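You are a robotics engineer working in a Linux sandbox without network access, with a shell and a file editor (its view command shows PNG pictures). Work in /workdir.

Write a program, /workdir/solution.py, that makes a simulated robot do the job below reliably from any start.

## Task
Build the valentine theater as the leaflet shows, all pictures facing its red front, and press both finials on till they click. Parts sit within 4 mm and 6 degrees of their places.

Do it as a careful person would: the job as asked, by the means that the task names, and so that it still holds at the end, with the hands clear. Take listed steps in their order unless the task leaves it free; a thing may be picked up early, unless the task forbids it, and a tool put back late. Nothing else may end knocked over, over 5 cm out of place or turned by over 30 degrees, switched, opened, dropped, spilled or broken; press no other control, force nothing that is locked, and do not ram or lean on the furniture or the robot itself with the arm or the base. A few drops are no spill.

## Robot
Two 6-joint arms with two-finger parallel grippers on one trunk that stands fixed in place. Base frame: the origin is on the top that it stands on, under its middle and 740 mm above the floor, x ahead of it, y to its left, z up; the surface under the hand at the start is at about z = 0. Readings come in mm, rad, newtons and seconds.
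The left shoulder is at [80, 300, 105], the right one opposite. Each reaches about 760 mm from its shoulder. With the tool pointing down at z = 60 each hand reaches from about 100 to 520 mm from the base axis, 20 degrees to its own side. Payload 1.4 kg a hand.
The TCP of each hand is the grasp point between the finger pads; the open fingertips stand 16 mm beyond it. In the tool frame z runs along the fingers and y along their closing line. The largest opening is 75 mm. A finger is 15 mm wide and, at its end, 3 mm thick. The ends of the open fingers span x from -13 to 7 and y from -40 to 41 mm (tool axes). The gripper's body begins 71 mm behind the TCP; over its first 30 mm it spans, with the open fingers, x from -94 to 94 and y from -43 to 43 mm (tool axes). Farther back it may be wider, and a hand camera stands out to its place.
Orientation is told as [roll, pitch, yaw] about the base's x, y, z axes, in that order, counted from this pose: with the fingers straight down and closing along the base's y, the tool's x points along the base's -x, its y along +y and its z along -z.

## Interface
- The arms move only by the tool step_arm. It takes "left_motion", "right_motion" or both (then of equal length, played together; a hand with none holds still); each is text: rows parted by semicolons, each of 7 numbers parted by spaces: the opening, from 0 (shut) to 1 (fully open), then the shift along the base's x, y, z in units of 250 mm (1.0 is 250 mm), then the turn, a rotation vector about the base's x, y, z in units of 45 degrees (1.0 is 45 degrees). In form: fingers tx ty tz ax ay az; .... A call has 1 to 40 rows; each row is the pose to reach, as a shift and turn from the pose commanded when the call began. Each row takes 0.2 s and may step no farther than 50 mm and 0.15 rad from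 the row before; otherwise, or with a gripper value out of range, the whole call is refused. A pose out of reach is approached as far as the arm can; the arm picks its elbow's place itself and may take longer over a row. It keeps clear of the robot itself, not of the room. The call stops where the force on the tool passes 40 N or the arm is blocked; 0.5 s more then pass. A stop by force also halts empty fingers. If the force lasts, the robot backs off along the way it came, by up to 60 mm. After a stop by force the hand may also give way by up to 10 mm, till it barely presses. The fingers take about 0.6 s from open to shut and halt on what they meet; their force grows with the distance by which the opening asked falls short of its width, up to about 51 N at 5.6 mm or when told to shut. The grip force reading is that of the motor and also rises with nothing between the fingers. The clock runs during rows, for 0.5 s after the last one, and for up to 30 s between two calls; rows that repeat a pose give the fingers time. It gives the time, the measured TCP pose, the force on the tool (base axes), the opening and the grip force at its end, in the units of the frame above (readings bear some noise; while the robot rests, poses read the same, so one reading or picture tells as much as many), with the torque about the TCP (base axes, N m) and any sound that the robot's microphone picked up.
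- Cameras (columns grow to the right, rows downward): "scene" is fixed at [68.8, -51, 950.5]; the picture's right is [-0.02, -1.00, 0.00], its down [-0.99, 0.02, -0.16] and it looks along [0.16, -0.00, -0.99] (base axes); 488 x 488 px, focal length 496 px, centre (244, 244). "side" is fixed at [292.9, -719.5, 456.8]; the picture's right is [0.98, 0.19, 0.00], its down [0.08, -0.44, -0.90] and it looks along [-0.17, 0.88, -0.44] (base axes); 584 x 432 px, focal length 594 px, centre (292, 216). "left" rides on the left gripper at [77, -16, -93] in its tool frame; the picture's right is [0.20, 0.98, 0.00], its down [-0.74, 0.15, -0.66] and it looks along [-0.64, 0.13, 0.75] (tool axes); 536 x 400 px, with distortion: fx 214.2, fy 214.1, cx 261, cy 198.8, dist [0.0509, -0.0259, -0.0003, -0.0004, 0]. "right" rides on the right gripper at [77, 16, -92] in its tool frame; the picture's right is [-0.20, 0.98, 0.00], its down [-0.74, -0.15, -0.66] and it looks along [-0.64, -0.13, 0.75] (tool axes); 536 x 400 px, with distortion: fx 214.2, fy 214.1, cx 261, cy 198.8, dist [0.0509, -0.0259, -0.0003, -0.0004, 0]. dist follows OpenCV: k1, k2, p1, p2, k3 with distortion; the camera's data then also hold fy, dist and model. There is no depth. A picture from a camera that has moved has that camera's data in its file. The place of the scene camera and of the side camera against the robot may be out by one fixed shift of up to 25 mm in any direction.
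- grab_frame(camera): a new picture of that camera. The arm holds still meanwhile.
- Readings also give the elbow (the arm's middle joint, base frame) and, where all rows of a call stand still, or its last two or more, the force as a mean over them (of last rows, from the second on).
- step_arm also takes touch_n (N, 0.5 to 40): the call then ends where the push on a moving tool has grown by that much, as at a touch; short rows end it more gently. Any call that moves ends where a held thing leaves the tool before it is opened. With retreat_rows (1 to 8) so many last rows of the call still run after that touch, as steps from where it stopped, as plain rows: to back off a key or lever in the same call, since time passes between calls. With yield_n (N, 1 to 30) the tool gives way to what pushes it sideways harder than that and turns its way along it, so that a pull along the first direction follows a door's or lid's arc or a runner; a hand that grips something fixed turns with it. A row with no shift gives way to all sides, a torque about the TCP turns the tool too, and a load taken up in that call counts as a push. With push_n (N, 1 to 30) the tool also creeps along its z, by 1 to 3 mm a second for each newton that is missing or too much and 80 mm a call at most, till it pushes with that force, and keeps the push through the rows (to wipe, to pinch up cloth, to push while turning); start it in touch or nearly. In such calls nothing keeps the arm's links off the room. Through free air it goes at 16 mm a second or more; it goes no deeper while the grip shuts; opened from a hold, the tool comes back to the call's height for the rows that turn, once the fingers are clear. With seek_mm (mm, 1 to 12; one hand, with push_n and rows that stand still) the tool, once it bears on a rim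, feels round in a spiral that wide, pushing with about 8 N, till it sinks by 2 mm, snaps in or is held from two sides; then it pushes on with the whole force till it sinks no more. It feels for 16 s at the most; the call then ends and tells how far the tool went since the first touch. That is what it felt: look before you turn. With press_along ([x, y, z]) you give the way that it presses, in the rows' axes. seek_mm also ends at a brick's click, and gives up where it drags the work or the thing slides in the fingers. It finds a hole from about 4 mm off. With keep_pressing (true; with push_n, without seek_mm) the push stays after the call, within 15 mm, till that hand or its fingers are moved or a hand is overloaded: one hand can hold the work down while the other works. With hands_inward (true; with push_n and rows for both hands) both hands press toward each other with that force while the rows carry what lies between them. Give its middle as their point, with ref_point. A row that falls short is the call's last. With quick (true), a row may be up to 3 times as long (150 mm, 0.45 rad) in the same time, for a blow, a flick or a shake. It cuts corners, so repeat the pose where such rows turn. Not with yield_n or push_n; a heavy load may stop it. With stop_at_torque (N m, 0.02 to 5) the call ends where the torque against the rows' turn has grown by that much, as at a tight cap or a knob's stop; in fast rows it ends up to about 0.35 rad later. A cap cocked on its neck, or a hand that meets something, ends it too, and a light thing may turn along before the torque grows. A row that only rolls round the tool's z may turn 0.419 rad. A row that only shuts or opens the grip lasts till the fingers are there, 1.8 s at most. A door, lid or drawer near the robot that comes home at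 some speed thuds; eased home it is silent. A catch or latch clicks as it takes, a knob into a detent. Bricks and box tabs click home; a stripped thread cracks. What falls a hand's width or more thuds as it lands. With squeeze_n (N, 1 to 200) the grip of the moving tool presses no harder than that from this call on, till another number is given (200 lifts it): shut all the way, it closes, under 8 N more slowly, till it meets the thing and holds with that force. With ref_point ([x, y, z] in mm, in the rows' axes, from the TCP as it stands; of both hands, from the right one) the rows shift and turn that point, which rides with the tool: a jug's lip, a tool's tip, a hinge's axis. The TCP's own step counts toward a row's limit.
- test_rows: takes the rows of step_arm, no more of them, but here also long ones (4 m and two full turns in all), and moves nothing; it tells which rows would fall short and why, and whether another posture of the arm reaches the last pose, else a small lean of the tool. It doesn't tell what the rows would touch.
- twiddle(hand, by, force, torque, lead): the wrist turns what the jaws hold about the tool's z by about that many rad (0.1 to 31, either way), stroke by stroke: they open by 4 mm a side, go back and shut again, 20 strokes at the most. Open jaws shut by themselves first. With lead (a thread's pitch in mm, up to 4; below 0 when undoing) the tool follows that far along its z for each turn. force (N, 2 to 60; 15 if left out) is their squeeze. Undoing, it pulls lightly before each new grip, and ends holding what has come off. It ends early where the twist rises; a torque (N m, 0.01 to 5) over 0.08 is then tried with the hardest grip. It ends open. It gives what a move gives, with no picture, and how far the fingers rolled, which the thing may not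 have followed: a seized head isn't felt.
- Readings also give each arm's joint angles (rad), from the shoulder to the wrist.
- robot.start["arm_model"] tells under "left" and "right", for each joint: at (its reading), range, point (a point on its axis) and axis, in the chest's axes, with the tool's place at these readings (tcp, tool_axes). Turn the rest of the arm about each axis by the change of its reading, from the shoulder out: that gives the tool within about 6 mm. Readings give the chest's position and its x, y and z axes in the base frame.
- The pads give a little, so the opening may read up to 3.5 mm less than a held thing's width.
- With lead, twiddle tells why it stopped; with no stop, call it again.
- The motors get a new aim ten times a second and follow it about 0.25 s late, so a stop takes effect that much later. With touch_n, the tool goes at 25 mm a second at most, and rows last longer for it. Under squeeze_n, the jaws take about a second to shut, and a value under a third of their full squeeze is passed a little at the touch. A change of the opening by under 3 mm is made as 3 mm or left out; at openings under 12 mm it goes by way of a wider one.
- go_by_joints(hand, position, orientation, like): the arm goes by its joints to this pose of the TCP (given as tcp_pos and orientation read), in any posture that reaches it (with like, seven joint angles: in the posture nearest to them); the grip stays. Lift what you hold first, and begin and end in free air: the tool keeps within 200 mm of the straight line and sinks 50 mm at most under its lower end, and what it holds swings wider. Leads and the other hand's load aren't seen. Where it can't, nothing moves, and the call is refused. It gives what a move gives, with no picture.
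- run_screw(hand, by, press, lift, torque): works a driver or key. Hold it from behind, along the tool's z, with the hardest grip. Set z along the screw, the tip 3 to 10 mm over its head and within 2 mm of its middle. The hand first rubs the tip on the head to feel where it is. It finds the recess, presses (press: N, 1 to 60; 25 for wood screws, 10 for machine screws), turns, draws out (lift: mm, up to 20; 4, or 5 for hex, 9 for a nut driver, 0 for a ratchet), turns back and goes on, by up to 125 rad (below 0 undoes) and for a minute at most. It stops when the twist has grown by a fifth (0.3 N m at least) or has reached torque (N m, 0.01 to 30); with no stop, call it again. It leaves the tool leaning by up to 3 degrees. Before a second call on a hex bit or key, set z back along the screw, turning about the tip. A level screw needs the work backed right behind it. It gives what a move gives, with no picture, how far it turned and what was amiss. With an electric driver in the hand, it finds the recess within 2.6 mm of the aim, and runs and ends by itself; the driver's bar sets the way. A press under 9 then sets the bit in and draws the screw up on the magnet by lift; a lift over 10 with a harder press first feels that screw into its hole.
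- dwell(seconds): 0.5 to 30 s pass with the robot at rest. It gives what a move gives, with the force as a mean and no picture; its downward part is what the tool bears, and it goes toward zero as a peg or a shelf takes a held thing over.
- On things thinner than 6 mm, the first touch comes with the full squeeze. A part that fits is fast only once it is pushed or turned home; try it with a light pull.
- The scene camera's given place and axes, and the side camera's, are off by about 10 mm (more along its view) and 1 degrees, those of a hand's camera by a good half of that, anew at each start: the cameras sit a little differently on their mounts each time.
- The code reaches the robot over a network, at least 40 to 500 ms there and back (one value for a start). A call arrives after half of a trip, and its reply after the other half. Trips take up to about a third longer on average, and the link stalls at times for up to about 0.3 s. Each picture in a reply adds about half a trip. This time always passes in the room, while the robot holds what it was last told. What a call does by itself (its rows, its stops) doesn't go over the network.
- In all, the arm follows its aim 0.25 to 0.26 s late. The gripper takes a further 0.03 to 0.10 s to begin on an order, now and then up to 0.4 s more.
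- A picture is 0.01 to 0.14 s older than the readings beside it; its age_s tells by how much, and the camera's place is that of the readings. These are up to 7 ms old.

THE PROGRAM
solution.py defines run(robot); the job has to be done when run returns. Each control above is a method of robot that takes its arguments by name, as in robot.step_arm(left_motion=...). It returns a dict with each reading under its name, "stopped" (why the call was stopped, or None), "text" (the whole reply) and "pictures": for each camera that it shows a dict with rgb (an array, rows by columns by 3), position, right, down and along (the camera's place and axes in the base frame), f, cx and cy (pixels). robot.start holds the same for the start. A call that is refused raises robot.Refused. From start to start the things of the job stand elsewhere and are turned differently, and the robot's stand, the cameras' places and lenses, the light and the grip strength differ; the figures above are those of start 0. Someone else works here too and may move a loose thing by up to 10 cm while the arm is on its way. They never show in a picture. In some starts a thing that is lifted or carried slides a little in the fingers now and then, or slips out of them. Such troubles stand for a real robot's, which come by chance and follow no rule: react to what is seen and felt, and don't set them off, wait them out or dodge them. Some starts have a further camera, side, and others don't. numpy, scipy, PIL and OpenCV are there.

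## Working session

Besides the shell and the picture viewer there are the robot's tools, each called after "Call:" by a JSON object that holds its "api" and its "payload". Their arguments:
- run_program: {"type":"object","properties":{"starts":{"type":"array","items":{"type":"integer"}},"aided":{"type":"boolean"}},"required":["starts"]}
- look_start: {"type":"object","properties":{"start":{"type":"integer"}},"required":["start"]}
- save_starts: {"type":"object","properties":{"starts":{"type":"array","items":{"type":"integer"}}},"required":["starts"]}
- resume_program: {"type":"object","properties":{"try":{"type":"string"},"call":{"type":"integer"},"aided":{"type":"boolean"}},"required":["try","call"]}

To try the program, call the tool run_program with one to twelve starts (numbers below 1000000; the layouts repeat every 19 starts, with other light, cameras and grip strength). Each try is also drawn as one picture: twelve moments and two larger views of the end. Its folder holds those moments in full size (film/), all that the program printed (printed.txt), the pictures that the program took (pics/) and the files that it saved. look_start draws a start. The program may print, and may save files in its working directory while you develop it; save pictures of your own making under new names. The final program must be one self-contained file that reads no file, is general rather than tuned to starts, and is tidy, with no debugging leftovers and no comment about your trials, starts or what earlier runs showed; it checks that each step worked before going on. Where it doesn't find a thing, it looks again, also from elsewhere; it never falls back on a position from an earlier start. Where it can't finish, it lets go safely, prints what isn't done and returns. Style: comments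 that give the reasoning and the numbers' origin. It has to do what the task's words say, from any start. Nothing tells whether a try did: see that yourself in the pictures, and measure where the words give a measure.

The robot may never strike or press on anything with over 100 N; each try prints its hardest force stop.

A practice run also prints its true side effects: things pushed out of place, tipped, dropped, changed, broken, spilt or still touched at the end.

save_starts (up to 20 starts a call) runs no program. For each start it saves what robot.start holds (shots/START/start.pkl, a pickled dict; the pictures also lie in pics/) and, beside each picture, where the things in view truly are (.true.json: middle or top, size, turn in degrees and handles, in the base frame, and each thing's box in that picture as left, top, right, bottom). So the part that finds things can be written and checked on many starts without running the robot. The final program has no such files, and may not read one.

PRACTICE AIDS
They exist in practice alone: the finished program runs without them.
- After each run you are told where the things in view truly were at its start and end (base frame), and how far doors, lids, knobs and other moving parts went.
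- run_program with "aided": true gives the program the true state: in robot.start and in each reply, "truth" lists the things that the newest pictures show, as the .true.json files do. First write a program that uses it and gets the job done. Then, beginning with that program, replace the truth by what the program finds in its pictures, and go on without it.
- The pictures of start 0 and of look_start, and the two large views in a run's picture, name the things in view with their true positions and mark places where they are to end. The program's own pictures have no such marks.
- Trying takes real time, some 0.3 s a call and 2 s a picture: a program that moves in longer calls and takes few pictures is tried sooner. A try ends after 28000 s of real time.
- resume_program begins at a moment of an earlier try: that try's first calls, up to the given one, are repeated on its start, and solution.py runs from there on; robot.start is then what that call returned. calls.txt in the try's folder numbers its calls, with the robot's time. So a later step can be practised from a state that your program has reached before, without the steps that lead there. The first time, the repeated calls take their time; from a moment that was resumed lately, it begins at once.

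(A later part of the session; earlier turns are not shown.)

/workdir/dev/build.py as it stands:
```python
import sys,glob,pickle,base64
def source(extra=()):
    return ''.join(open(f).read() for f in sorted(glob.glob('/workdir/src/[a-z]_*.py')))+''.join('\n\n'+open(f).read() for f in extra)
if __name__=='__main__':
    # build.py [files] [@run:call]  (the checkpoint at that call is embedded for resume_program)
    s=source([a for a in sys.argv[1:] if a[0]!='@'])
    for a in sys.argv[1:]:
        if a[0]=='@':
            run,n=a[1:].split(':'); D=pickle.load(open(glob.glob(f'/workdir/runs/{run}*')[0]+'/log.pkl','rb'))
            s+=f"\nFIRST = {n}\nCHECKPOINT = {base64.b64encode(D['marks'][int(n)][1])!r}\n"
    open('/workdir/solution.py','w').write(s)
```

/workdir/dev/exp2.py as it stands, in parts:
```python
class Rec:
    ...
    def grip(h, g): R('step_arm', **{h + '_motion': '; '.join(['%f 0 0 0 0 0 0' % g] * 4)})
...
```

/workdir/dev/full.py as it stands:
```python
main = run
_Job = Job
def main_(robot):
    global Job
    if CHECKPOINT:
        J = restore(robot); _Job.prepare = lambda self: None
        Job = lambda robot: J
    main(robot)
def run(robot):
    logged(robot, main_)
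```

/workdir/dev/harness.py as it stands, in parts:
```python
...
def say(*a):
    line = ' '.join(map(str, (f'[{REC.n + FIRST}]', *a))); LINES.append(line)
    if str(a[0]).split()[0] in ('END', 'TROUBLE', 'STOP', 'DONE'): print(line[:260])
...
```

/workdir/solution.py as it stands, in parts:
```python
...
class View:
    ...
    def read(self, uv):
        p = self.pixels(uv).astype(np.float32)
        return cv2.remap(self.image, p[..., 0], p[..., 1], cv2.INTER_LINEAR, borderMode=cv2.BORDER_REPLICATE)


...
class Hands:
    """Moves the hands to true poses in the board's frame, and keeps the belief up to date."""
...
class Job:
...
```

```bash
cd /workdir; for s in 33 58; do echo == $s; grep "PLAN\|ferry\|WIDE\|trouble\|EARLY\|lifted\|left" runs/033_start$s/said.txt | cut -c1-150 | head -40; done; grep -h ferried runs/033*/said.txt | awk '{gsub(/[\[\]]/," "); printf "%s/%s ", $3,$4} END {print ""}'
```

```text
== 33
[29] PLAN wall_a left hd0 t30 at(0, 0, 84) 0 False (array([-125.74,   33.82]), -100) (3.38, 1)
[38] lifted 22 [  0.59 211.  ] [ 0.1  -0.01 -0.43  0.06  0.08 -0.11] 12.5
[38] ferry 0.41 17.4
[86] mark left
[88] left wall_a [  0.61 410.  ] [-0.16 -1.05  0.34 -0.19  0.05  0.15]
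[92] PLAN wall_a right hd180 t30 at(0, 0, 84) 0 False None 3.38
[104] lifted 10 [  0.4 159. ] [-0.18 -0.36  0.06  0.16 -0.16 -0.16] 12.5
[104] ferry 0.39 17.7
[156] mark left
[158] left wall_a [  0.65 404.  ] [ 0.03 -0.11  0.47 -0.05 -0.05 -0.16]
[161] PLAN wall_b left hd0 t30 at(0, 0, 84) 0 False None 3.38
[170] lifted 22 [  0.61 202.  ] [ 0.25  0.35 -0.41 -0.16  0.19  0.02] 12.5
[170] ferry 0.68 17.9
[209] mark left
[211] left wall_b [  0.64 376.  ] [-0.16 -0.22  0.36  0.04 -0.05  0.35]
== 58
[31] PLAN wall_a left hd0 t30 at(0, 0, 84) 0 False (array([-121.79,   72.89]), -95) (3.38, 1)
[41] lifted 22 [  0.58 183.  ] [ 0.56  0.14 -0.25 -0.03  0.23 -0.09] 12.5
[41] ferry 0.46 17.6
[89] mark left
[91] left wall_a [  0.7 484. ] [ 0.38 -0.6   0.15 -0.22  0.05  0.01]
[95] PLAN wall_a right hd180 t30 at(0, 0, 84) 0 False None 3.38
[109] lifted 14 [  0.58 165.  ] [-0.09 -0.3  -1.52  0.12  0.56  0.04] 12.5
[109] ferry 0.53 17.8
[162] mark left
[164] left wall_a [  0.68 348.  ] [ 0.06 -0.03  0.26 -0.05 -0.04  0.01]
[167] PLAN wall_b left hd0 t30 at(0, 0, 84) 0 False None 3.38
[176] lifted 22 [  0.62 175.  ] [ 0.32 -0.25 -0.4   0.31  0.18  0.01] 12.5
[176] ferry 0.62 17.9
[215] mark left
[217] left wall_b [  0.65 385.  ] [ 0.22 -0.12  0.2   0.07 -0.1  -0.05]
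0.68/229. 0.7/225. 0.68/235. 0.62/265. 0.67/252. 0.65/256. 0.62/271. 0.6/280. 0.6/269. 0.61/251. 0.66/241. 0.57/189. 0.58/192. 0.56/202. 0.55/211. 0.57/223. 0.59/227. 0.56/228. 0.54/230. 0.5/226. 0.51/205. 0.47/204. 0.49/208. 0.54/209. 0.71/211. 0.7/227. 0.67/224. 0.7/223. 0.69/242. 0.6/209. 0.64/209. 0.63/229. 0.59/236. 0.6/240. 0.61/234. 0.59/240. 0.59/250. 0.62/258. 0.62/260. 0.61/251. 0.64/243. 0.64/235. 0.4/167. 0.38/191. 0.4/199. 0.45/202. 0.47/213. 0.43/215. 0.41/215. 0.42/212. 0.38/212. 0.34/203. 0.42/191. 0.62/203. 0.63/217. 0.62/206. 0.62/212. 0.63/235. 0.58/185. 0.62/183. 0.6/201. 0.63/203. 0.59/199. 0.62/205. 0.6/202. 0.58/206. 0.58/211. 0.59/214. 0.61/212. 0.61/205. 0.63/203. 0.57/168. 0.59/174. 0.58/180. 0.59/199. 0.59/216. 0.58/219. 0.55/221. 0.5/221. 0.53/219. 0.48/208. 0.56/201. 0.62/175. 0.61/190. 0.63/177. 0.63/182. 0.64/210. 0.57/188. 0.59/196. 0.54/235. 0.6/205. 0.59/209. 0.56/218. 0.6/225. 0.56/235. 0.58/240. 0.57/233. 0.57/221. 0.59/210. 0.39/132. 0.42/135. 0.41/137. 0.41/152. 0.47/166. 0.46/168. 0.45/171. 0.47/170. 0.43/168. 0.35/169. 0.33/156. 0.42/153. 0.61/189. 0.59/203. 0.5/193. 0.53/192. 0.5/225. 
```

```bash
cd /workdir; cat > dev/drop.py <<'E'
# fault injection: the fingers open for a moment during one move of a carry
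INJ = dict(left=4, count=None, rng=None)
_take, _play = Job.take, Hands.play
def take(self, part, hand, grasp):
    _take(self, part, hand, grasp)
    if INJ['rng'] is None: INJ['rng'] = np.random.default_rng(int(1e4 * abs(self.hands.robot.start['pictures']['scene']['position'][0])) + SEED)
    INJ['n'] = INJ.get('n', 0) + 1
    INJ['count'] = int(INJ['rng'].integers(0, 6 if part == 'wall_b' else 12)) if INJ['left'] and not INJ.get('last') else None
    INJ['last'] = INJ['count'] is not None and INJ.get('part') == part and INJ['rng'].random() < 0.5; INJ['part'] = part
def play(self, hand, aims, **options):
    if hand in self.belief.holder.values() and INJ['count'] is not None and self.grip[hand] == 0:
        INJ['count'] -= 1
        if INJ['count'] < 0:
            INJ['count'] = None; INJ['left'] -= 1; k = max(1, len(aims) // 2)
            _play(self, hand, aims[:k], **options)
            say('INJECT'); self.grip[hand] = 16.5; _play(self, hand, [aims[k - 1]] * 2); self.grip[hand] = 0
            return _play(self, hand, [aims[k - 1]] * 3 + aims[k:], **options)
    return _play(self, hand, aims, **options)
Job.take, Hands.play = take, play
SEED = 0
STEPS = STEPS[:2]
CAP = 600
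E
python3 dev/build.py dev/harness.py dev/full.py dev/drop.py; python3 -c "import ast;ast.parse(open('/workdir/solution.py').read())"
```

```text
(no output)
```

Call:
{"api": "run_program", "payload": {"starts": [132,88,33,58], "aided": true}}

```text
start 132: the program ran to its end; ended at 1014 s after 601 calls; force stops 0; side effects: th wall0 is still touched; picture: runs/034_start132/film.png
truly, at the start (base frame, mm): grooved side wall middle [367.0, 140.0, 76.0], turned -90.0 degrees; grooved side wall middle [367.0, 220.0, 76.0], turned -90.0 degrees; red scenery card middle [343.0, -205.0, 60.0], turned -90.0 degrees; pink scenery card middle [267.0, -205.0, 60.0], turned -90.0 degrees; green scenery card middle [419.0, -205.0, 60.0], turned -90.0 degrees; yellow scenery card middle [305.0, -205.0, 60.0], turned -90.0 degrees; blue scenery card middle [384.0, -205.0, 60.0], turned -90.0 degrees; theater roof middle [207.0, 190.0, 17.0], turned -90.0 degrees; gold heart crest middle [195.0, -272.0, 35.0], turned -90.0 degrees; cat actor figure middle [195.0, -198.0, 43.0], turned -90.0 degrees; gold finial middle [220.0, -135.0, 23.0], turned -90.0 degrees; gold finial middle [168.0, -135.0, 23.0], turned -90.0 degrees; tea towel middle [293.0, 427.0, 22.0], its own corners [[429.0, 441.0, 1.0], [309.0, 489.0, 1.0], [166.0, 343.0, 1.0], [273.0, 480.0, 30.0]], 20% lying open; theater stage middle [293.0, -10.0, 16.0], turned -90.0 degrees; theater board middle [295.0, -10.0, 10.0], turned -90.0 degrees; theater leaflet middle [560.0, -10.0, 133.0], turned -90.0 degrees
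truly, at the end (base frame, mm): grooved side wall middle [330.0, -74.0, 106.0], turned 90.0 degrees; grooved side wall middle [368.0, 220.0, 76.0], turned -90.0 degrees; red scenery card middle [343.0, -205.0, 60.0], turned -90.0 degrees; pink scenery card middle [267.0, -205.0, 60.0], turned -90.0 degrees; green scenery card middle [419.0, -205.0, 60.0], turned -90.0 degrees; yellow scenery card middle [305.0, -205.0, 60.0], turned -90.0 degrees; blue scenery card middle [385.0, -205.0, 60.0], turned -90.0 degrees; theater roof middle [208.0, 190.0, 17.0], turned -90.0 degrees; gold heart crest middle [196.0, -272.0, 35.0], turned -90.0 degrees; cat actor figure middle [196.0, -198.0, 43.0], turned -90.0 degrees; gold finial middle [221.0, -135.0, 23.0], turned -90.0 degrees; gold finial middle [169.0, -135.0, 23.0], turned -90.0 degrees; theater stage middle [297.0, -10.0, 16.0], turned -90.0 degrees; theater board middle [296.0, -10.0, 10.0], turned -90.0 degrees; theater leaflet middle [560.0, -10.0, 133.0], turned -90.0 degrees; tea towel middle [293.0, 427.0, 22.0], its own corners [[429.0, 441.0, 1.0], [309.0, 489.0, 1.0], [166.0, 343.0, 1.0], [273.0, 480.0, 30.0]], 20% lying open
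Setback: the wall_a has slid in the fingers.
Setback: the wall_a stops 11 mm above its place.
Setback: the wall_a doesn't go into its place.
Traceback (most recent call last):
  File "solution.py", line 2244, in play
    return _play(self, hand, aims, **options)
  File "solution.py", line 1023, in play
    self.note(self.robot.step_arm(**{hand + '_motion': text}, **options))
              ~~~~~~~~~~~~~~~~~~~^^^^^^^^^^^^^^^^^^^^^^^^^^^^^^^^^^^^^^^
  File "solution.py", line 2159, in call
    if s.n > CAP: raise RuntimeError('call cap')
                  ^^^^^^^^^^^^^^^^^^^^^^^^^^^^^^
RuntimeError: call cap

start 88: the program ran to its end; ended at 452 s after 228 calls; force stops 0; side effects: none; picture: runs/034_start88/film.png
truly, at the start (base frame, mm): grooved side wall middle [417.0, 190.0, 76.0], turned -90.0 degrees; grooved side wall middle [417.0, 270.0, 76.0], turned -90.0 degrees; red scenery card middle [393.0, -155.0, 60.0], turned -90.0 degrees; pink scenery card middle [317.0, -155.0, 60.0], turned -90.0 degrees; green scenery card middle [469.0, -155.0, 60.0], turned -90.0 degrees; yellow scenery card middle [355.0, -155.0, 60.0], turned -90.0 degrees; blue scenery card middle [434.0, -155.0, 60.0], turned -90.0 degrees; theater roof middle [257.0, 240.0, 17.0], turned -90.0 degrees; gold heart crest middle [245.0, -222.0, 35.0], turned -90.0 degrees; cat actor figure middle [245.0, -148.0, 43.0], turned -90.0 degrees; gold finial middle [270.0, -85.0, 23.0], turned -90.0 degrees; gold finial middle [218.0, -85.0, 23.0], turned -90.0 degrees; tea towel middle [343.0, 477.0, 22.0], its own corners [[479.0, 491.0, 1.0], [359.0, 539.0, 1.0], [216.0, 393.0, 1.0], [323.0, 530.0, 30.0]], 20% lying open; theater stage middle [343.0, 40.0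, 16.0], turned -90.0 degrees; theater board middle [345.0, 40.0, 10.0], turned -90.0 degrees; theater leaflet middle [610.0, 40.0, 133.0], turned -90.0 degrees
truly, at the end (base frame, mm): grooved side wall middle [355.0, -24.0, 82.0], turned 90.0 degrees; grooved side wall middle [355.0, 103.0, 82.0], turned -90.0 degrees; red scenery card middle [392.0, -155.0, 60.0], turned -90.0 degrees; pink scenery card middle [317.0, -155.0, 60.0], turned -90.0 degrees; green scenery card middle [469.0, -155.0, 60.0], turned -90.0 degrees; yellow scenery card middle [355.0, -155.0, 60.0], turned -90.0 degrees; blue scenery card middle [434.0, -155.0, 60.0], turned -90.0 degrees; theater roof middle [257.0, 240.0, 17.0], turned -90.0 degrees; gold heart crest middle [245.0, -222.0, 35.0], turned -90.0 degrees; cat actor figure middle [245.0, -148.0, 43.0], turned -90.0 degrees; gold finial middle [270.0, -85.0, 23.0], turned -90.0 degrees; gold finial middle [218.0, -85.0, 23.0], turned -90.0 degrees; tea towel middle [343.0, 477.0, 22.0], its own corners [[479.0, 491.0, 1.0], [359.0, 539.0, 1.0], [216.0, 393.0, 1.0], [323.0, 530.0, 30.0]], 20% lying open
Setback: the wall_a has slid in the fingers.
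Setback: the wall_a has slid in the fingers.
The theater is built.

start 33: the program ran to its end; ended at 674 s after 341 calls; force stops 0; side effects: none; picture: runs/034_start33/film.png
truly, at the start (base frame, mm): grooved side wall middle [417.0, 240.0, 76.0], turned -90.0 degrees; grooved side wall middle [417.0, 320.0, 76.0], turned -90.0 degrees; red scenery card middle [393.0, -105.0, 60.0], turned -90.0 degrees; pink scenery card middle [317.0, -105.0, 60.0], turned -90.0 degrees; green scenery card middle [469.0, -105.0, 60.0], turned -90.0 degrees; yellow scenery card middle [355.0, -105.0, 60.0], turned -90.0 degrees; blue scenery card middle [434.0, -105.0, 60.0], turned -90.0 degrees; theater roof middle [257.0, 290.0, 17.0], turned -90.0 degrees; gold heart crest middle [245.0, -172.0, 35.0], turned -90.0 degrees; cat actor figure middle [245.0, -98.0, 43.0], turned -90.0 degrees; gold finial middle [270.0, -35.0, 23.0], turned -90.0 degrees; gold finial middle [218.0, -35.0, 23.0], turned -90.0 degrees; theater stage middle [343.0, 90.0, 16.0], turned -90.0 degrees; theater board middle [345.0, 90.0, 10.0], turned -90.0 degrees; tea towel middle [343.0, 527.0, 22.0], its own corners [[479.0, 541.0, 1.0], [359.0, 589.0, 1.0], [216.0, 443.0, 1.0], [323.0, 580.0, 30.0]], 20% lying open; theater leaflet middle [610.0, 90.0, 133.0], turned -90.0 degrees
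truly, at the end (base frame, mm): grooved side wall middle [355.0, 26.0, 82.0], turned 90.0 degrees; grooved side wall middle [355.0, 154.0, 82.0], turned -90.0 degrees; red scenery card middle [392.0, -105.0, 60.0], turned -90.0 degrees; pink scenery card middle [317.0, -105.0, 60.0], turned -90.0 degrees; green scenery card middle [468.0, -105.0, 60.0], turned -90.0 degrees; yellow scenery card middle [354.0, -105.0, 60.0], turned -90.0 degrees; blue scenery card middle [434.0, -105.0, 60.0], turned -90.0 degrees; theater roof middle [257.0, 290.0, 17.0], turned -90.0 degrees; gold heart crest middle [245.0, -172.0, 35.0], turned -90.0 degrees; cat actor figure middle [245.0, -98.0, 43.0], turned -90.0 degrees; gold finial middle [270.0, -35.0, 23.0], turned -90.0 degrees; gold finial middle [218.0, -35.0, 23.0], turned -90.0 degrees; tea towel middle [343.0, 527.0, 22.0], its own corners [[479.0, 541.0, 1.0], [359.0, 589.0, 1.0], [216.0, 443.0, 1.0], [323.0, 580.0, 30.0]], 20% lying open
Setback: the wall_a has slid in the fingers.
Setback: the wall_b has slid in the fingers.
Setback: the wall_b has slid in the fingers.
The theater is built.

start 58: the program ran to its end; ended at 1170 s after 601 calls; force stops 0; side effects: th wall1 is still touched; picture: runs/034_start58/film.png
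truly, at the start (base frame, mm): grooved side wall middle [417.0, 190.0, 76.0], turned -90.0 degrees; grooved side wall middle [417.0, 270.0, 76.0], turned -90.0 degrees; red scenery card middle [393.0, -155.0, 60.0], turned -90.0 degrees; pink scenery card middle [317.0, -155.0, 60.0], turned -90.0 degrees; green scenery card middle [470.0, -155.0, 60.0], turned -90.0 degrees; yellow scenery card middle [355.0, -155.0, 60.0], turned -90.0 degrees; blue scenery card middle [434.0, -155.0, 60.0], turned -90.0 degrees; theater roof middle [235.0, 289.0, 17.0], turned -24.0 degrees; gold heart crest middle [245.0, -222.0, 35.0], turned -90.0 degrees; cat actor figure middle [245.0, -148.0, 43.0], turned -90.0 degrees; gold finial middle [288.0, -99.0, 16.0], turned -139.0 degrees; gold finial middle [218.0, -85.0, 23.0], turned -90.0 degrees; tea towel middle [343.0, 477.0, 22.0], its own corners [[479.0, 491.0, 1.0], [359.0, 539.0, 1.0], [216.0, 393.0, 1.0], [323.0, 530.0, 30.0]], 20% lying open; theater stage middle [343.0, 40.0, 16.0], turned -90.0 degrees; theater board middle [345.0, 40.0, 10.0], turned -90.0 degrees; theater leaflet middle [611.0, 31.0, 133.0], turned -90.0 degrees
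truly, at the end (base frame, mm): grooved side wall middle [355.0, -24.0, 82.0], turned 90.0 degrees; grooved side wall middle [331.0, 102.0, 100.0], turned -89.0 degrees; red scenery card middle [392.0, -155.0, 60.0], turned -90.0 degrees; pink scenery card middle [316.0, -155.0, 60.0], turned -90.0 degrees; green scenery card middle [468.0, -155.0, 60.0], turned -90.0 degrees; yellow scenery card middle [354.0, -155.0, 60.0], turned -90.0 degrees; blue scenery card middle [434.0, -155.0, 60.0], turned -90.0 degrees; theater roof middle [235.0, 289.0, 17.0], turned -24.0 degrees; gold heart crest middle [245.0, -222.0, 35.0], turned -90.0 degrees; cat actor figure middle [245.0, -148.0, 43.0], turned -90.0 degrees; gold finial middle [288.0, -100.0, 16.0], turned -139.0 degrees; gold finial middle [218.0, -85.0, 23.0], turned -90.0 degrees; theater stage middle [343.0, 39.0, 16.0], turned -90.0 degrees; theater board middle [345.0, 40.0, 10.0], turned -90.0 degrees; theater leaflet middle [611.0, 31.0, 133.0], turned -90.0 degrees; tea towel middle [343.0, 477.0, 22.0], its own corners [[479.0, 491.0, 1.0], [359.0, 539.0, 1.0], [216.0, 393.0, 1.0], [323.0, 530.0, 30.0]], 20% lying open
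Setback: the wall_a has slid in the fingers.
Setback: the wall_b has slid in the fingers.
Setback: the wall_b doesn't go into its place.
Setback: the wall_b doesn't go into its place.
Setback: the wall_b has slid in the fingers.
Traceback (most recent call last):
  File "solution.py", line 2244, in play
    return _play(self, hand, aims, **options)
  File "solution.py", line 1023, in play
    self.note(self.robot.step_arm(**{hand + '_motion': text}, **options))
              ~~~~~~~~~~~~~~~~~~~^^^^^^^^^^^^^^^^^^^^^^^^^^^^^^^^^^^^^^^
  File "solution.py", line 2159, in call
    if s.n > CAP: raise RuntimeError('call cap')
                  ^^^^^^^^^^^^^^^^^^^^^^^^^^^^^^
RuntimeError: call cap
```

```bash
cd /workdir; for s in 132 58; do echo == $s; grep "PLAN\|INJECT\|WIDE\|trouble\|EARLY\|lifted\|ferry\|check\|left wall" runs/034_start$s/said.txt | cut -c1-150 | head -44; done
```

```text
== 132
[29] PLAN wall_a left hd0 t30 at(0, 0, 84) 0 False (array([-130.67,  -28.64]), -81) (3.38, 1)
[38] lifted 22 [  0.66 228.  ] [-0.78 -0.03 -0.17  0.14 -0.09  0.08] 12.4
[38] ferry 0.68 17.7
[57] INJECT
[60] WIDE wall_a 13 [  0.05 250.  ] [  0.35 239.  ] [  0.6  -10.22  -2.71  -5.74  -0.53   0.25]
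[60] WIDE wall_a 13 [  0.05 250.  ] [  0.34 245.  ] [-1.69  3.23 -1.95  1.77  0.94  0.19]
[60] WIDE wall_a 20 [  0.05 250.  ] [  0.37 236.  ] [ 1.06 -2.91 -8.9  -1.08 -0.57 -0.17]
[60] WIDE wall_a 23 [  0.05 250.  ] [  0.39 233.  ] [-0.23  0.43 -0.17  0.14  0.2   0.21]
[60] WIDE wall_a 31 [  0.05 250.  ] [  0.43 225.  ] [  0.61  -2.79 -13.01  -1.43  -0.68   0.16]
[60] trouble the wall_a has slid in the fingers
[62] lifted 14 [  0.45 226.  ] [-0.09  0.11 -0.07 -0.07 -0.06  0.08] 12.4
[62] ferry 0.51 23.2
[72] check [  0.48 425.  ] moved [-7.68  1.81  3.76 -0.29 -2.51  0.8 ] since taken [-6.89 -0.4  32.73]
[83] check [  0.53 359.  ] moved [-0.12  0.26  0.23 -0.11  0.02  0.04] since taken [-7.01 -0.14 32.96]
[94] left wall_a [  0.53 380.  ] [ 0.72  0.67 -0.18 -0.14 -0.03  0.03]
[98] PLAN wall_a right hd180 t30 at(0, 0, 84) 0 False None 3.38
[108] lifted 14 [  0.21 201.  ] [-1.94 -1.03 -0.6   0.67 -0.61 -0.62] 12.4
[108] ferry 0.54 17.7
[121] INJECT
[139] WIDE wall_a 7 [  0.29 406.  ] [  0.34 428.  ] [ 0.02  0.54 -4.33  0.61 -0.42 -0.75]
[139] WIDE wall_a 18 [  0.29 406.  ] [  0.36 453.  ] [ -0.51   1.14 -11.88   0.68   0.44   0.04]
[139] WIDE wall_a 35 [  0.29 406.  ] [  0.4 451. ] [-0.89  1.08 -4.11  0.61  0.57 -0.02]
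[139] WIDE wall_a 37 [  0.29 406.  ] [  0.41 448.  ] [-0.33  0.52 -0.17  0.26  0.13 -0.06]
[139] check [  0.41 448.  ] moved [13.68  2.55 15.33 -1.28  0.72  1.9 ] since taken [11.03  1.75 14.48]
[143] check [  0.4 446. ] moved [-0.8  -1.12  0.19  0.49 -0.3  -0.44] since taken [10.23  0.63 14.67]
[146] check [  0.4 450. ] moved [-0.37 -0.21  0.03  0.09 -0.14 -0.12] since taken [ 9.85  0.42 14.7 ]
[149] check [  0.4 447. ] moved [-0.04 -0.03  0.19  0.02 -0.03 -0.02] since taken [ 9.81  0.38 14.89]
[167] check [  0.39 428.  ] moved [ 0.16  0.08  0.02 -0.02  0.08  0.06] since taken [ 9.97  0.47 14.91]
[187] check [  0.4 452. ] moved [ 0.24 -0.01  0.08  0.02  0.05  0.02] since taken [10.22  0.46 14.99]
[206] check [  0.39 433.  ] moved [ 0.19  0.06  0.12  0.01 -0.01  0.06] since taken [10.4   0.52 15.11]
[224] check [  0.39 447.  ] moved [-0.09 -0.18  0.02  0.09 -0.01 -0.05] since taken [10.31  0.34 15.13]
[243] check [  0.4 427. ] moved [-0.14 -0.03 -0.08  0.02  0.01  0.  ] since taken [10.17  0.31 15.05]
[262] check [  0.4 434. ] moved [-0.06  0.   -0.08  0.01 -0.11  0.01] since taken [10.1   0.31 14.97]
[267] check [  0.41 433.  ] moved [-0.03  0.05 -0.11 -0.01 -0.03  0.03] since taken [10.08  0.36 14.86]
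[273] check [  0.4 434. ] moved [-0.07  0.06 -0.14 -0.02 -0.02  0.03] since taken [10.01  0.42 14.72]
[273] trouble the wall_a stops 11 mm above its place
[275] lifted 14 [  0.18 206.  ] [ 0.02 -0.01 -0.08 -0.01  0.04 -0.02] 12.4
[275] ferry 0.46 18.0
[282] check [  0.48 578.  ] moved [ 0.02 -0.08 -0.14  0.04 -0.07 -0.03] since taken [ 9.63  0.29 14.43]
[287] check [  0.44 567.  ] moved [-0.18 -0.05 -0.07  0.03 -0.06 -0.01] since taken [ 9.45  0.23 14.37]
[305] check [  0.46 565.  ] moved [-0.22 -0.16  0.05  0.07 -0.06 -0.08] since taken [ 9.23  0.07 14.42]
[325] check [  0.45 579.  ] moved [ 0.02 -0.08 -0.06  0.03  0.06 -0.07] since taken [ 9.24 -0.01 14.36]
[342] check [  0.45 565.  ] moved [ 0.04 -0.   -0.19  0.02  0.13  0.02] since taken [ 9.28 -0.01 14.18]
[359] check [  0.46 557.  ] moved [-0.06 -0.07 -0.04  0.03  0.01 -0.07] since taken [ 9.23 -0.08 14.13]
== 58
[31] PLAN wall_a left hd0 t30 at(0, 0, 84) 0 False (array([-121.79,   72.89]), -95) (3.38, 1)
[40] WIDE wall_a 10 [  0.48 178.  ] [  0.56 188.  ] [ -0.16   0.   -13.91  -0.04  -0.25   0.21]
[40] WIDE wall_a 12 [  0.48 178.  ] [  0.58 182.  ] [ 0.13  0.02  0.01  0.02 -0.07 -0.02]
[40] lifted 22 [  0.58 182.  ] [ 7.09  0.08 11.71 -0.04 -0.14 -0.13] 12.5
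[40] ferry 0.4 17.9
[59] INJECT
[64] WIDE wall_a 7 [  0.14 230.  ] [  0.32 243.  ] [-1.36 -3.54  0.84 -4.64  1.3   0.51]
[71] WIDE wall_a 9 [  0.21 465.  ] [  0.31 457.  ] [ 5.29 -0.64  1.01 -1.22 -4.87  0.43]
[71] WIDE wall_a 36 [  0.21 465.  ] [  0.38 415.  ] [-0.53 -3.41 -7.96 -0.32 -0.1  -0.09]
[71] check [  0.38 415.  ] moved [ 0.42  5.28  7.72 -4.66 -1.1   2.2 ] since taken [ 2.94  3.66 21.9 ]
[73] EARLY 23.3 [0.3, -1.2, 5.3]
[76] WIDE wall_a 25 [  0.46 407.  ] [  0.55 429.  ] [-3.08  8.67 -1.55 -2.82  1.06 -0.63]
[76] check [  0.55 429.  ] moved [ 1.13 -5.29  1.67  2.02 -6.06  0.34] since taken [14.24 -0.71 44.49]
[79] check [  0.49 447.  ] moved [ 0.88 -0.12 -0.87 -0.02  0.22  0.02] since taken [15.11 -0.84 43.63]
[82] check [  0.5 434. ] moved [ 0.66 -0.09 -0.34 -0.01  0.24 -0.01] since taken [15.77 -0.93 43.29]
[96] left wall_a [  0.71 427.  ] [ 1.43  5.1   0.18 -0.29  0.    0.83]
[99] PLAN wall_a right hd180 t30 at(0, 0, 84) 0 False None 3.38
[111] lifted 10 [  0.6 161. ] [-0.13 -0.33  0.62  0.13 -0.26  0.01] 12.5
[111] ferry 0.51 17.9
[123] WIDE wall_a 9 [  0.52 218.  ] [  0.6 223. ] [ 0.51  0.41 -2.6   0.24 -0.23  0.01]
[128] INJECT
[131] WIDE wall_a 27 [  0.11 224.  ] [  0.4 246. ] [-4.05 -2.42  4.26 -0.32 -0.14  0.2 ]
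[131] WIDE wall_a 31 [  0.11 224.  ] [  0.43 228.  ] [ -3.25  -0.86 -15.25  -1.07   3.38   0.11]
[131] WIDE wall_a 40 [  0.11 224.  ] [  0.47 221.  ] [ 2.41  0.77 -6.97  0.55 -1.65  0.  ]
[131] trouble the wall_a has slid in the fingers
[133] lifted 14 [  0.5 217. ] [-0.16  0.06  0.1  -0.04 -0.03  0.05] 12.5
[133] ferry 0.45 16.1
[135] WIDE wall_a 9 [  0.5 214. ] [  0.56 229.  ] [ 1.09  0.26  0.83  0.73 -2.36 -0.25]
[144] check [  0.68 444.  ] moved [ 1.22  0.14 -0.53 -0.04  0.68  0.05] since taken [14.69 -0.44 14.81]
[148] check [  0.66 473.  ] moved [ 0.02  0.05 -0.03 -0.02  0.07  0.01] since taken [14.72 -0.4  14.78]
[172] left wall_a [  0.66 422.  ] [ 0.04 -0.11  0.33 -0.07 -0.04  0.01]
[175] PLAN wall_b left hd0 t30 at(0, 0, 84) 0 False None 3.38
[184] lifted 22 [  0.62 177.  ] [ 0.41 -0.52 -0.45  0.33  0.32 -0.3 ] 12.5
[184] ferry 0.62 17.9
[189] INJECT
[192] WIDE wall_b 19 [  0.25 182.  ] [  0.37 234.  ] [ 3.13 -1.88  0.61 -1.29 -3.17 -0.27]
[192] WIDE wall_b 20 [  0.25 182.  ] [  0.37 231.  ] [-0.09  0.12 -0.11  0.12  0.31 -0.04]
[192] WIDE wall_b 40 [  0.25 182.  ] [  0.49 201.  ] [ 11.8    1.47 -23.04   1.14  -6.1   -0.08]
[192] trouble the wall_b has slid in the fingers
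[194] lifted 10 [  0.51 192.  ] [-0.33 -0.02  0.05  0.03 -0.15  0.03] 12.5
[194] ferry 0.35 14.8
[203] check [  0.57 441.  ] moved [-2.05  0.26  1.01 -0.04 -0.69  0.12] since taken [-4.76 -0.67 27.76]
[207] check [  0.57 435.  ] moved [-0.18  0.16  0.11 -0.08 -0.05 -0.  ] since taken [-4.94 -0.51 27.87]
[217] check [  0.56 431.  ] moved [-0.09  0.15 -0.03 -0.09 -0.01 -0.03] since taken [-5.03 -0.36 27.83]
```

```bash
cd /workdir; cat dev/show.py dev/zoom.py; sed -n 1,260p src/c_vision.py
```

```text
exec(open('/workdir/dev/lib.py').read())
# show.py run scale cols n1 n2 ... : overlays of the states whose call number is n
D=load(sys.argv[1]); ims=[]
for n in map(int,sys.argv[4:]):
    s=[s for s in D['states'] if s['n']+D.get('first',0)==n][int(os.environ.get('K',0))]
    b,vs=state(D,s)
    for v in vs:
        if v.name[0] not in os.environ.get('CAM','lr'): continue
        im=overlay(b,v,s=float(sys.argv[2])); cv2.putText(im,'%d %s %.2f'%(n,v.name,s['fit'][v.name][0]),(3,16),0,0.6,(0,255,255),2); ims.append(im)
mont(ims,int(sys.argv[3]))
exec(open('/workdir/dev/lib.py').read())
# zoom.py run part radius scale cols n... : overlays round a part
D=load(sys.argv[1]); ims=[]; part=sys.argv[2]
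for n in map(int,sys.argv[6:]):
    s=[s for s in D['states'] if s['n']+D.get('first',0)==n][int(os.environ.get('K',0))]
    b,vs=state(D,s)
    for v in vs:
        if v.name[0] not in os.environ.get('CAM','lrs'): continue
        c=apply(b.pose(part),SHAPES[part].cloud.mean(0))
        im=overlay(b,v,s=float(sys.argv[4]),crop=(c,float(sys.argv[3]))); cv2.putText(im,'%d %s'%(n,v.name[:5]),(3,16),0,0.6,(0,255,255),2); ims.append(im)
mont(ims,int(sys.argv[5]))
# ---------------------------------------------------------------- pictures
# Picture points (uv) are counted from the optical centre and free of distortion, until pixels are read.

class View:
    """One picture, and where its camera is believed to be (T: the axes right, down and along)."""

    def __init__(self, name, picture):
        self.name = name
        self.image = np.ascontiguousarray(picture['rgb'], np.float32) / 128
        # The darkest twentieth of a well-lit picture is under 70.  In an overexposed one light colours merge.
        self.gain = max(1.0, np.percentile(picture['rgb'], 5) / 70) ** 1.25
        self.blank = minimum_filter(picture['rgb'].min(2), 9) > 240
        self.f = np.array([picture['f'], picture.get('fy', picture['f'])], float)
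        self.centre = np.array([picture['cx'], picture['cy']], float) - 0.5
        self.dist = np.array(picture.get('dist', np.zeros(5)), float)
        U, _, V = np.linalg.svd(np.array([picture['right'], picture['down'], picture['along']], float).T)
        self.T = pose(U @ V, picture['position'])

    def project(self, points):
        local = (np.asarray(points, float) - self.T[:3, 3]) @ self.T[:3, :3]
        return local[..., :2] / np.maximum(local[..., 2:], 1e-3) * self.f, local[..., 2]

    def pixels(self, uv):
        x, y = uv[..., 0] / self.f[0], uv[..., 1] / self.f[1]
        k1, k2, p1, p2, k3 = self.dist[:5]
        r2 = np.minimum(x * x + y * y, 2.9)  # beyond the picture's corners the polynomial would fold back
        gain = 1 + r2 * (k1 + r2 * (k2 + r2 * k3))
        return np.stack([x * gain + 2 * p1 * x * y + p2 * (r2 + 2 * x * x),
                         y * gain + 2 * p2 * x * y + p1 * (r2 + 2 * y * y)], -1) * self.f + self.centre

    def inside(self, uv, rim=1):
        p = self.pixels(uv)
        return ((p > rim) & (p < np.array(self.image.shape[1::-1]) - 1 - rim)).all(-1)

    def shows(self, uv):
        """Whether these points are in the picture, and not in a blank white part of it."""
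        inside = self.inside(uv, 4)
        column, row = (self.pixels(uv) * inside[:, None]).astype(int).T
        return inside & ~self.blank[row, column]

    def read(self, uv):
        p = self.pixels(uv).astype(np.float32)
        return cv2.remap(self.image, p[..., 0], p[..., 1], cv2.INTER_LINEAR, borderMode=cv2.BORDER_REPLICATE)


def cast(view, uv, bodies):
    """Depth, colour and the body's number (-1: nothing, -2: unpainted) along the rays through uv.
    bodies: name -> (solids, pose)."""
    rays = np.c_[uv / view.f, np.ones(len(uv))] @ view.T[:3, :3].T
    depth, owner = np.full(len(uv), np.inf), np.full(len(uv), -1)
    colour = np.tile(np.array(COLOURS['room'], float), (len(uv), 1))
    u, v = np.ascontiguousarray(uv.T)
    for number, (solids, T) in enumerate(bodies.values()):
        eye = (view.T[:3, 3] - T[:3, 3]) @ T[:3, :3]
        for solid in solids:
            corners, z = view.project(apply(T, solid.points))
            if z.max() < 5:
                continue
            low, high = corners.min(0), corners.max(0)
            i = np.flatnonzero((u >= low[0]) & (u <= high[0]) & (v >= low[1]) & (v <= high[1]) | (z.min() < 5))
            if not len(i):
                continue
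            normals = solid.normals @ T[:3, :3].T
            slope = rays[i] @ normals.T
            facing = slope < -1e-9
            reach = -(solid.normals @ eye + solid.offsets) / np.where(facing, slope, np.maximum(slope, 1e-9))
            entries = np.where(facing, reach, -np.inf)
            face, entry = entries.argmax(1), entries.max(1)
            hit = (entry > 5) & (entry < np.where(facing, np.inf, reach).min(1)) & (entry < depth[i])
            depth[i[hit]], owner[i[hit]] = entry[hit], (number if solid.painted else -2)
            colour[i[hit]] = (solid.colours * (0.7 + 0.3 * normals[:, 2:]))[face[hit]]  # the light comes from above
    return depth, colour, owner


HALF = 10  # a profile across an edge has this many half-pixel steps to each side
WINDOW = np.exp(-0.5 * ((np.arange(2 * HALF - 1) - HALF + 1) / 4.8) ** 2).astype(np.float32)


class Edges:
    """Points on the edges of the named bodies that should show in a view, each with the colour steps that the
    model expects across it."""

    def __init__(self, view, bodies, names, spacing=6.0):
        self.view = view
        A, B, body = self.segments(view, bodies, names)
        (a, za), (b, zb) = view.project(A), view.project(B)
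        length = np.linalg.norm(b - a, axis=1)
        count = np.where(length > 1.5, np.maximum(1, length // spacing), 0).astype(int)
        line = np.repeat(np.arange(len(a)), count)
        s = (np.arange(len(line)) - np.repeat(np.cumsum(count) - count, count) + 0.5) / count[line]
        uv = a[line] + (b - a)[line] * s[:, None]
        s = s * za[line] / (s * za[line] + (1 - s) * zb[line])  # the same share, in space
        z = za[line] + (zb - za)[line] * s
        across = (b - a)[line, ::-1] * [-1, 1] / length[line, None]
        i = np.flatnonzero(view.shows(uv))
        depth = cast(view, np.r_[uv[i] + 0.02 * across[i], uv[i] - 0.02 * across[i]], bodies)[0]
        i = i[depth.reshape(2, -1).max(0) > z[i] - 0.4]
        steps = (np.arange(2 * HALF) - HALF + 0.5) / 2
        depth, colour, owner = cast(view, (uv[i, None] + across[i, None] * steps[:, None]).reshape(-1, 2), bodies)
        depth, owner = depth.reshape(-1, 2 * HALF), owner.reshape(-1, 2 * HALF)
        jumps = np.diff(np.log(np.minimum(colour * view.gain, 255) + 25).reshape(-1, 2 * HALF, 3), axis=1)
        # Leave out edges without contrast, those in a crowd, and those that run close behind another thing's outline.
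        behind = ((owner != body[line[i], None]) & (depth < z[i, None] - 4))[:, HALF - 5:HALF + 5].any(1)
        sizes = np.linalg.norm(jumps, axis=2)
        keep = (sizes[:, HALF - 1] > 0.13) & ((sizes > 0.1).sum(1) < 5) & ~(owner == -2).any(1) & ~behind
        i, self.contrast = i[keep], sizes[keep, HALF - 1]
        self.uv, self.across, self.line, self.z = uv[i], across[i], line[i], z[i]
        self.body = np.array(list(bodies))[body[self.line]]
        self.points = A[self.line] + (B - A)[self.line] * s[i, None]
        template = gaussian_filter1d(jumps[keep], 2.0, axis=1, mode='constant')  # the lenses blur by about a pixel
        self.template = template / np.sqrt((template ** 2).sum(2) @ WINDOW)[:, None, None]
        # How many pixels each point goes across its edge for a millimetre along each axis.
        self.pull = np.c_[self.across * view.f, -(self.across * self.uv).sum(1)] / self.z[:, None] @ view.T[:3, :3].T

    @staticmethod
    def segments(view, bodies, names):
        """The ends and body numbers of the edges that face the camera, cut off 30 mm before it."""
        rows = [np.zeros((0, 7))]
        for number, (name, (solids, T)) in enumerate(bodies.items()):
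            eye = (view.T[:3, 3] - T[:3, 3]) @ T[:3, :3]
            for solid in solids if name in names else ():
                shown = (solid.normals @ eye + solid.offsets > 0)[solid.edges[:, 2:]].sum(1)
                ends = apply(T, solid.points)[solid.edges[shown == 1 if solid.smooth else shown >= 1, :2]]
                rows.append(np.c_[ends.reshape(-1, 6), np.full(len(ends), number)])
        rows = np.concatenate(rows)
        rows = rows[np.maximum(view.project(rows[:, :3])[1], view.project(rows[:, 3:6])[1]) > 31]
        A, B = rows[:, :3], rows[:, 3:6]
        za, zb = view.project(A)[1][:, None], view.project(B)[1][:, None]
        cut = A + (B - A) * (30 - za) / (zb - za + 1e-9)
        return np.where(za < 30, cut, A), np.where(zb < 30, cut, B), rows[:, 6].astype(int)

    def moves(self, origin):
        """How far each point goes across its edge for a twist about origin."""
        return np.c_[self.pull, np.cross(self.points - origin, self.pull)]

    def match(self, reach):
        """Finds, up to reach pixels to either side of each point, the places that look like its edge."""
        k = self.middle = int(2 * reach) + 2
        steps = (np.arange(2 * (HALF + k)) - HALF - k + 0.5) / 2
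        line = self.uv[:, None] + self.across[:, None] * steps[:, None]
        along = self.across[:, None, ::-1] * [1, -1]
        real = sum(self.view.read(line + along * o) for o in range(-2, 3)) / 5
        level = gaussian_filter1d(real, 4.0, axis=1)[:, HALF:HALF + 2 * k + 1] + 0.2
        real = gaussian_filter1d(np.diff(real, axis=1), 1.2, axis=1)
        windows = np.lib.stride_tricks.sliding_window_view
        template = (self.template * WINDOW[:, None]).astype(np.float32)
        dots = np.einsum('nsck,nkc->nsc', windows(real, len(WINDOW), axis=1), template)
        energy = (windows(real ** 2, len(WINDOW), axis=1) @ WINDOW / level ** 2).sum(2)
        # The likeness is taken on relative steps, which light and colour cast don't change; the place on the
        # plain ones, which don't draw it toward the dark side.
        inside = self.view.inside(line[:, HALF:HALF + 2 * k + 1])
        likeness = (dots / level).sum(2) / np.sqrt(energy + 0.06 ** 2) * inside
        d = dots.sum(2)
        before, here, after = d[:, :-2], d[:, 1:-1], d[:, 2:]
        self.merit = np.pad((here > before) & (here >= after), ((0, 0), (1, 1))) * (likeness > 0.35) * likeness ** 2
        self.offset = np.tile((np.arange(2 * k + 1) - k) / 2, (len(d), 1))
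        peak = 0.25 * (after - before) / np.maximum(2 * here - before - after, 1e-6)  # of a parabola through the three
        self.offset[:, 1:-1] += np.clip(peak, -0.25, 0.25)

    def pick(self, expected, width):
        """Each point's best match within about width of the expected offset: its offset, and its merit (0 to 1)."""
        merit = self.merit * np.exp(-0.5 * ((self.offset - expected[:, None]) / width) ** 2)
        return self.offset[np.arange(len(merit)), merit.argmax(1)], merit.max(1)

    def search(self, i, J, start, cov, rng):
        """The change of state, likely under cov, that lays most of the points i on matching edges.  J tells how
        the state moves them, start their offsets so far.  Random guesses, ever closer round the best ones."""
        values, vectors = np.linalg.eigh(cov)
        L = vectors * np.sqrt(np.maximum(values, 0))
        _, sizes, V = np.linalg.svd(J @ L / math.sqrt(len(J)), full_matrices=False)
        sizes = sizes[:int(np.clip((sizes > 0.4).sum(), 1, 8))]
        L = L @ V[:len(sizes)].T
        guesses = np.r_[np.zeros((1, len(sizes))), 1.2 * rng.normal(size=(3000, len(sizes)))]
        width = max(1.0, 0.22 * sizes[0])
        every = slice(None, None, 1 + len(i) // 400)
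        for _ in range(6):
            table = gaussian_filter1d(self.merit[i[every]], 2 * width, axis=1, mode='constant') * 5 * width
            table -= table.mean(1, keepdims=True)
            column = np.rint(2 * (guesses @ (J[every] @ L).T + start[every])).astype(int) + self.middle
            gain = table[np.arange(len(table)), np.clip(column, 0, 2 * self.middle)].mean(1)
            gain = gain - 0.003 * (guesses ** 2).sum(1)
            guesses = np.repeat(guesses[np.argsort(-gain)[:24]], 40, 0)
            guesses[1:] += rng.normal(size=guesses[1:].shape) * np.minimum(0.5 * width / sizes, 0.6)
            width = max(0.8, 0.7 * width)
        return L @ guesses[0]


def overhead(view, z, xs, ys, step):
    """The picture redrawn as a map of the level z; rows go along x and columns along y."""
    X, Y = np.meshgrid(np.arange(*xs, step), np.arange(*ys, step), indexing='ij')
    uv, depth = view.project(np.stack([X, Y, np.full(X.shape, z)], -1))
    return view.read(uv) * (view.inside(uv) & (depth > 0))[..., None], X, Y


def red_plates(view, z, size, xs, ys, count):
    """The poses, best first, at which a level red plate of this size may lie at the height z."""
    image, X, Y = overhead(view, z, xs, ys, 3.0)
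    r, g, b = np.moveaxis(image + 0.05, -1, 0)
    red = np.clip((r / np.maximum(g, b) - 1.4) / 0.4, 0, 1).astype(np.float32)  # the paint has 2, wood 1.25
    u, v = np.meshgrid(*[np.arange(-135, 136, 3.0)] * 2, indexing='ij')
    best, turn = np.full(red.shape, -1.0), np.zeros(red.shape)
    for degrees in range(-90, 90, 3):
        c, s = math.cos(degrees * DEG), math.sin(degrees * DEG)
        out = np.maximum(np.abs(c * u + s * v) - size[0] / 2, np.abs(c * v - s * u) - size[1] / 2)
        plate, rim = out < 0, (out > 3) & (out < 18)
        kernel = (plate / plate.sum() - rim / rim.sum()).astype(np.float32)
        score = cv2.filter2D(red, -1, kernel, borderType=cv2.BORDER_CONSTANT)
        turn[score > best] = degrees
        best = np.maximum(best, score)
    found = []
    while len(found) < count and best.max() > 0.25:
        i = np.unravel_index(best.argmax(), best.shape)
        found.append(pose(rz(turn[i]), (X[i], Y[i], 0)))
        best[np.hypot(X - X[i], Y - Y[i]) < 45] = 0
    return found


def hue(rgb):
    """What is left of a colour without its brightness."""
    logs = np.log(np.asarray(rgb, np.float32) + 12)
    return logs - logs.mean(-1, keepdims=True)


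def bare(view, points, bodies):
    """Whether the bare board or table should show in line with each of these points, and the colour there."""
    uv, depth = view.project(points)
    _, colour, owner = cast(view, uv, bodies)
    ground = [k for k, name in enumerate(bodies) if name in ('board', 'room')]
    return np.isin(owner, ground) & view.inside(uv) & (depth > 0), colour


def cover(view, bodies, solids, colour, rests, middle, radius, step):
    """How much of a loose thing's outline shows its colour instead of the ground's (-1 to 1), for each of the
    poses that it can rest in, shifted over a square grid round middle.  bodies is all else, which may hide it
    or have its colour."""
    z = apply(rests[0], np.concatenate([solid.points for solid in solids]))[:, 2].mean()
    rim = int(max(np.abs(solid.points).max() for solid in solids) * 1.7 / step) + 2
    n = int(radius / step) + rim
    image, X, Y = overhead(view, z, *[(c - n * step, c + (n + 0.5) * step) for c in middle[:2]], step)
    ground, expected = bare(view, np.c_[X.ravel(), Y.ravel(), np.full(X.size, z)], bodies)
    ground, expected = ground.reshape(X.shape), hue(expected).reshape(image.shape)
    change, wanted = hue(128 * image) - expected, hue(COLOURS[colour]) - expected
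    change -= np.median(change[ground], axis=0) if ground.any() else 0  # the camera's colour cast
    share = (change * wanted).sum(-1) / np.maximum((wanted ** 2).sum(-1), 1e-3)
    astray = np.linalg.norm(change - share[..., None] * wanted, axis=-1) > 0.2
    # The ground stays under a share of 0.15, and in a pale picture the thing has 0.5.  Glints on the gold are
    # up to 9 mm wide and have the ground's hue; what may be one counts half.
    evidence = (np.clip((share - 0.27) / 0.12, -1, 1) * ~astray * ground).astype(np.float32)
    glint = cv2.getStructuringElement(cv2.MORPH_ELLIPSE, (1 + 2 * round(5 / step),) * 2)
    evidence = np.maximum(evidence, np.minimum(cv2.morphologyEx(evidence, cv2.MORPH_CLOSE, glint), 0.5)) * ground
    eye, outlines = view.T[:3, 3] - (*middle[:2], 0), np.zeros((len(rests), 2 * rim + 1, 2 * rim + 1), np.float32)
    for rest, outline in zip(rests, outlines):
        for solid in solids:
            rays = apply(rest, solid.points) - eye
            flat = (eye[:2] + rays[:, :2] * (z - eye[2]) / np.minimum(rays[:, 2:], -1)) / step + rim
            cv2.fillConvexPoly(outline, cv2.convexHull(np.rint(16 * flat[:, ::-1]).astype(np.int32)), 1, shift=4)
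    sums = [cv2.filter2D(evidence, -1, outline)[rim:-rim, rim:-rim] for outline in outlines]
    return np.array(sums) / max(1, outlines[0].sum())
```

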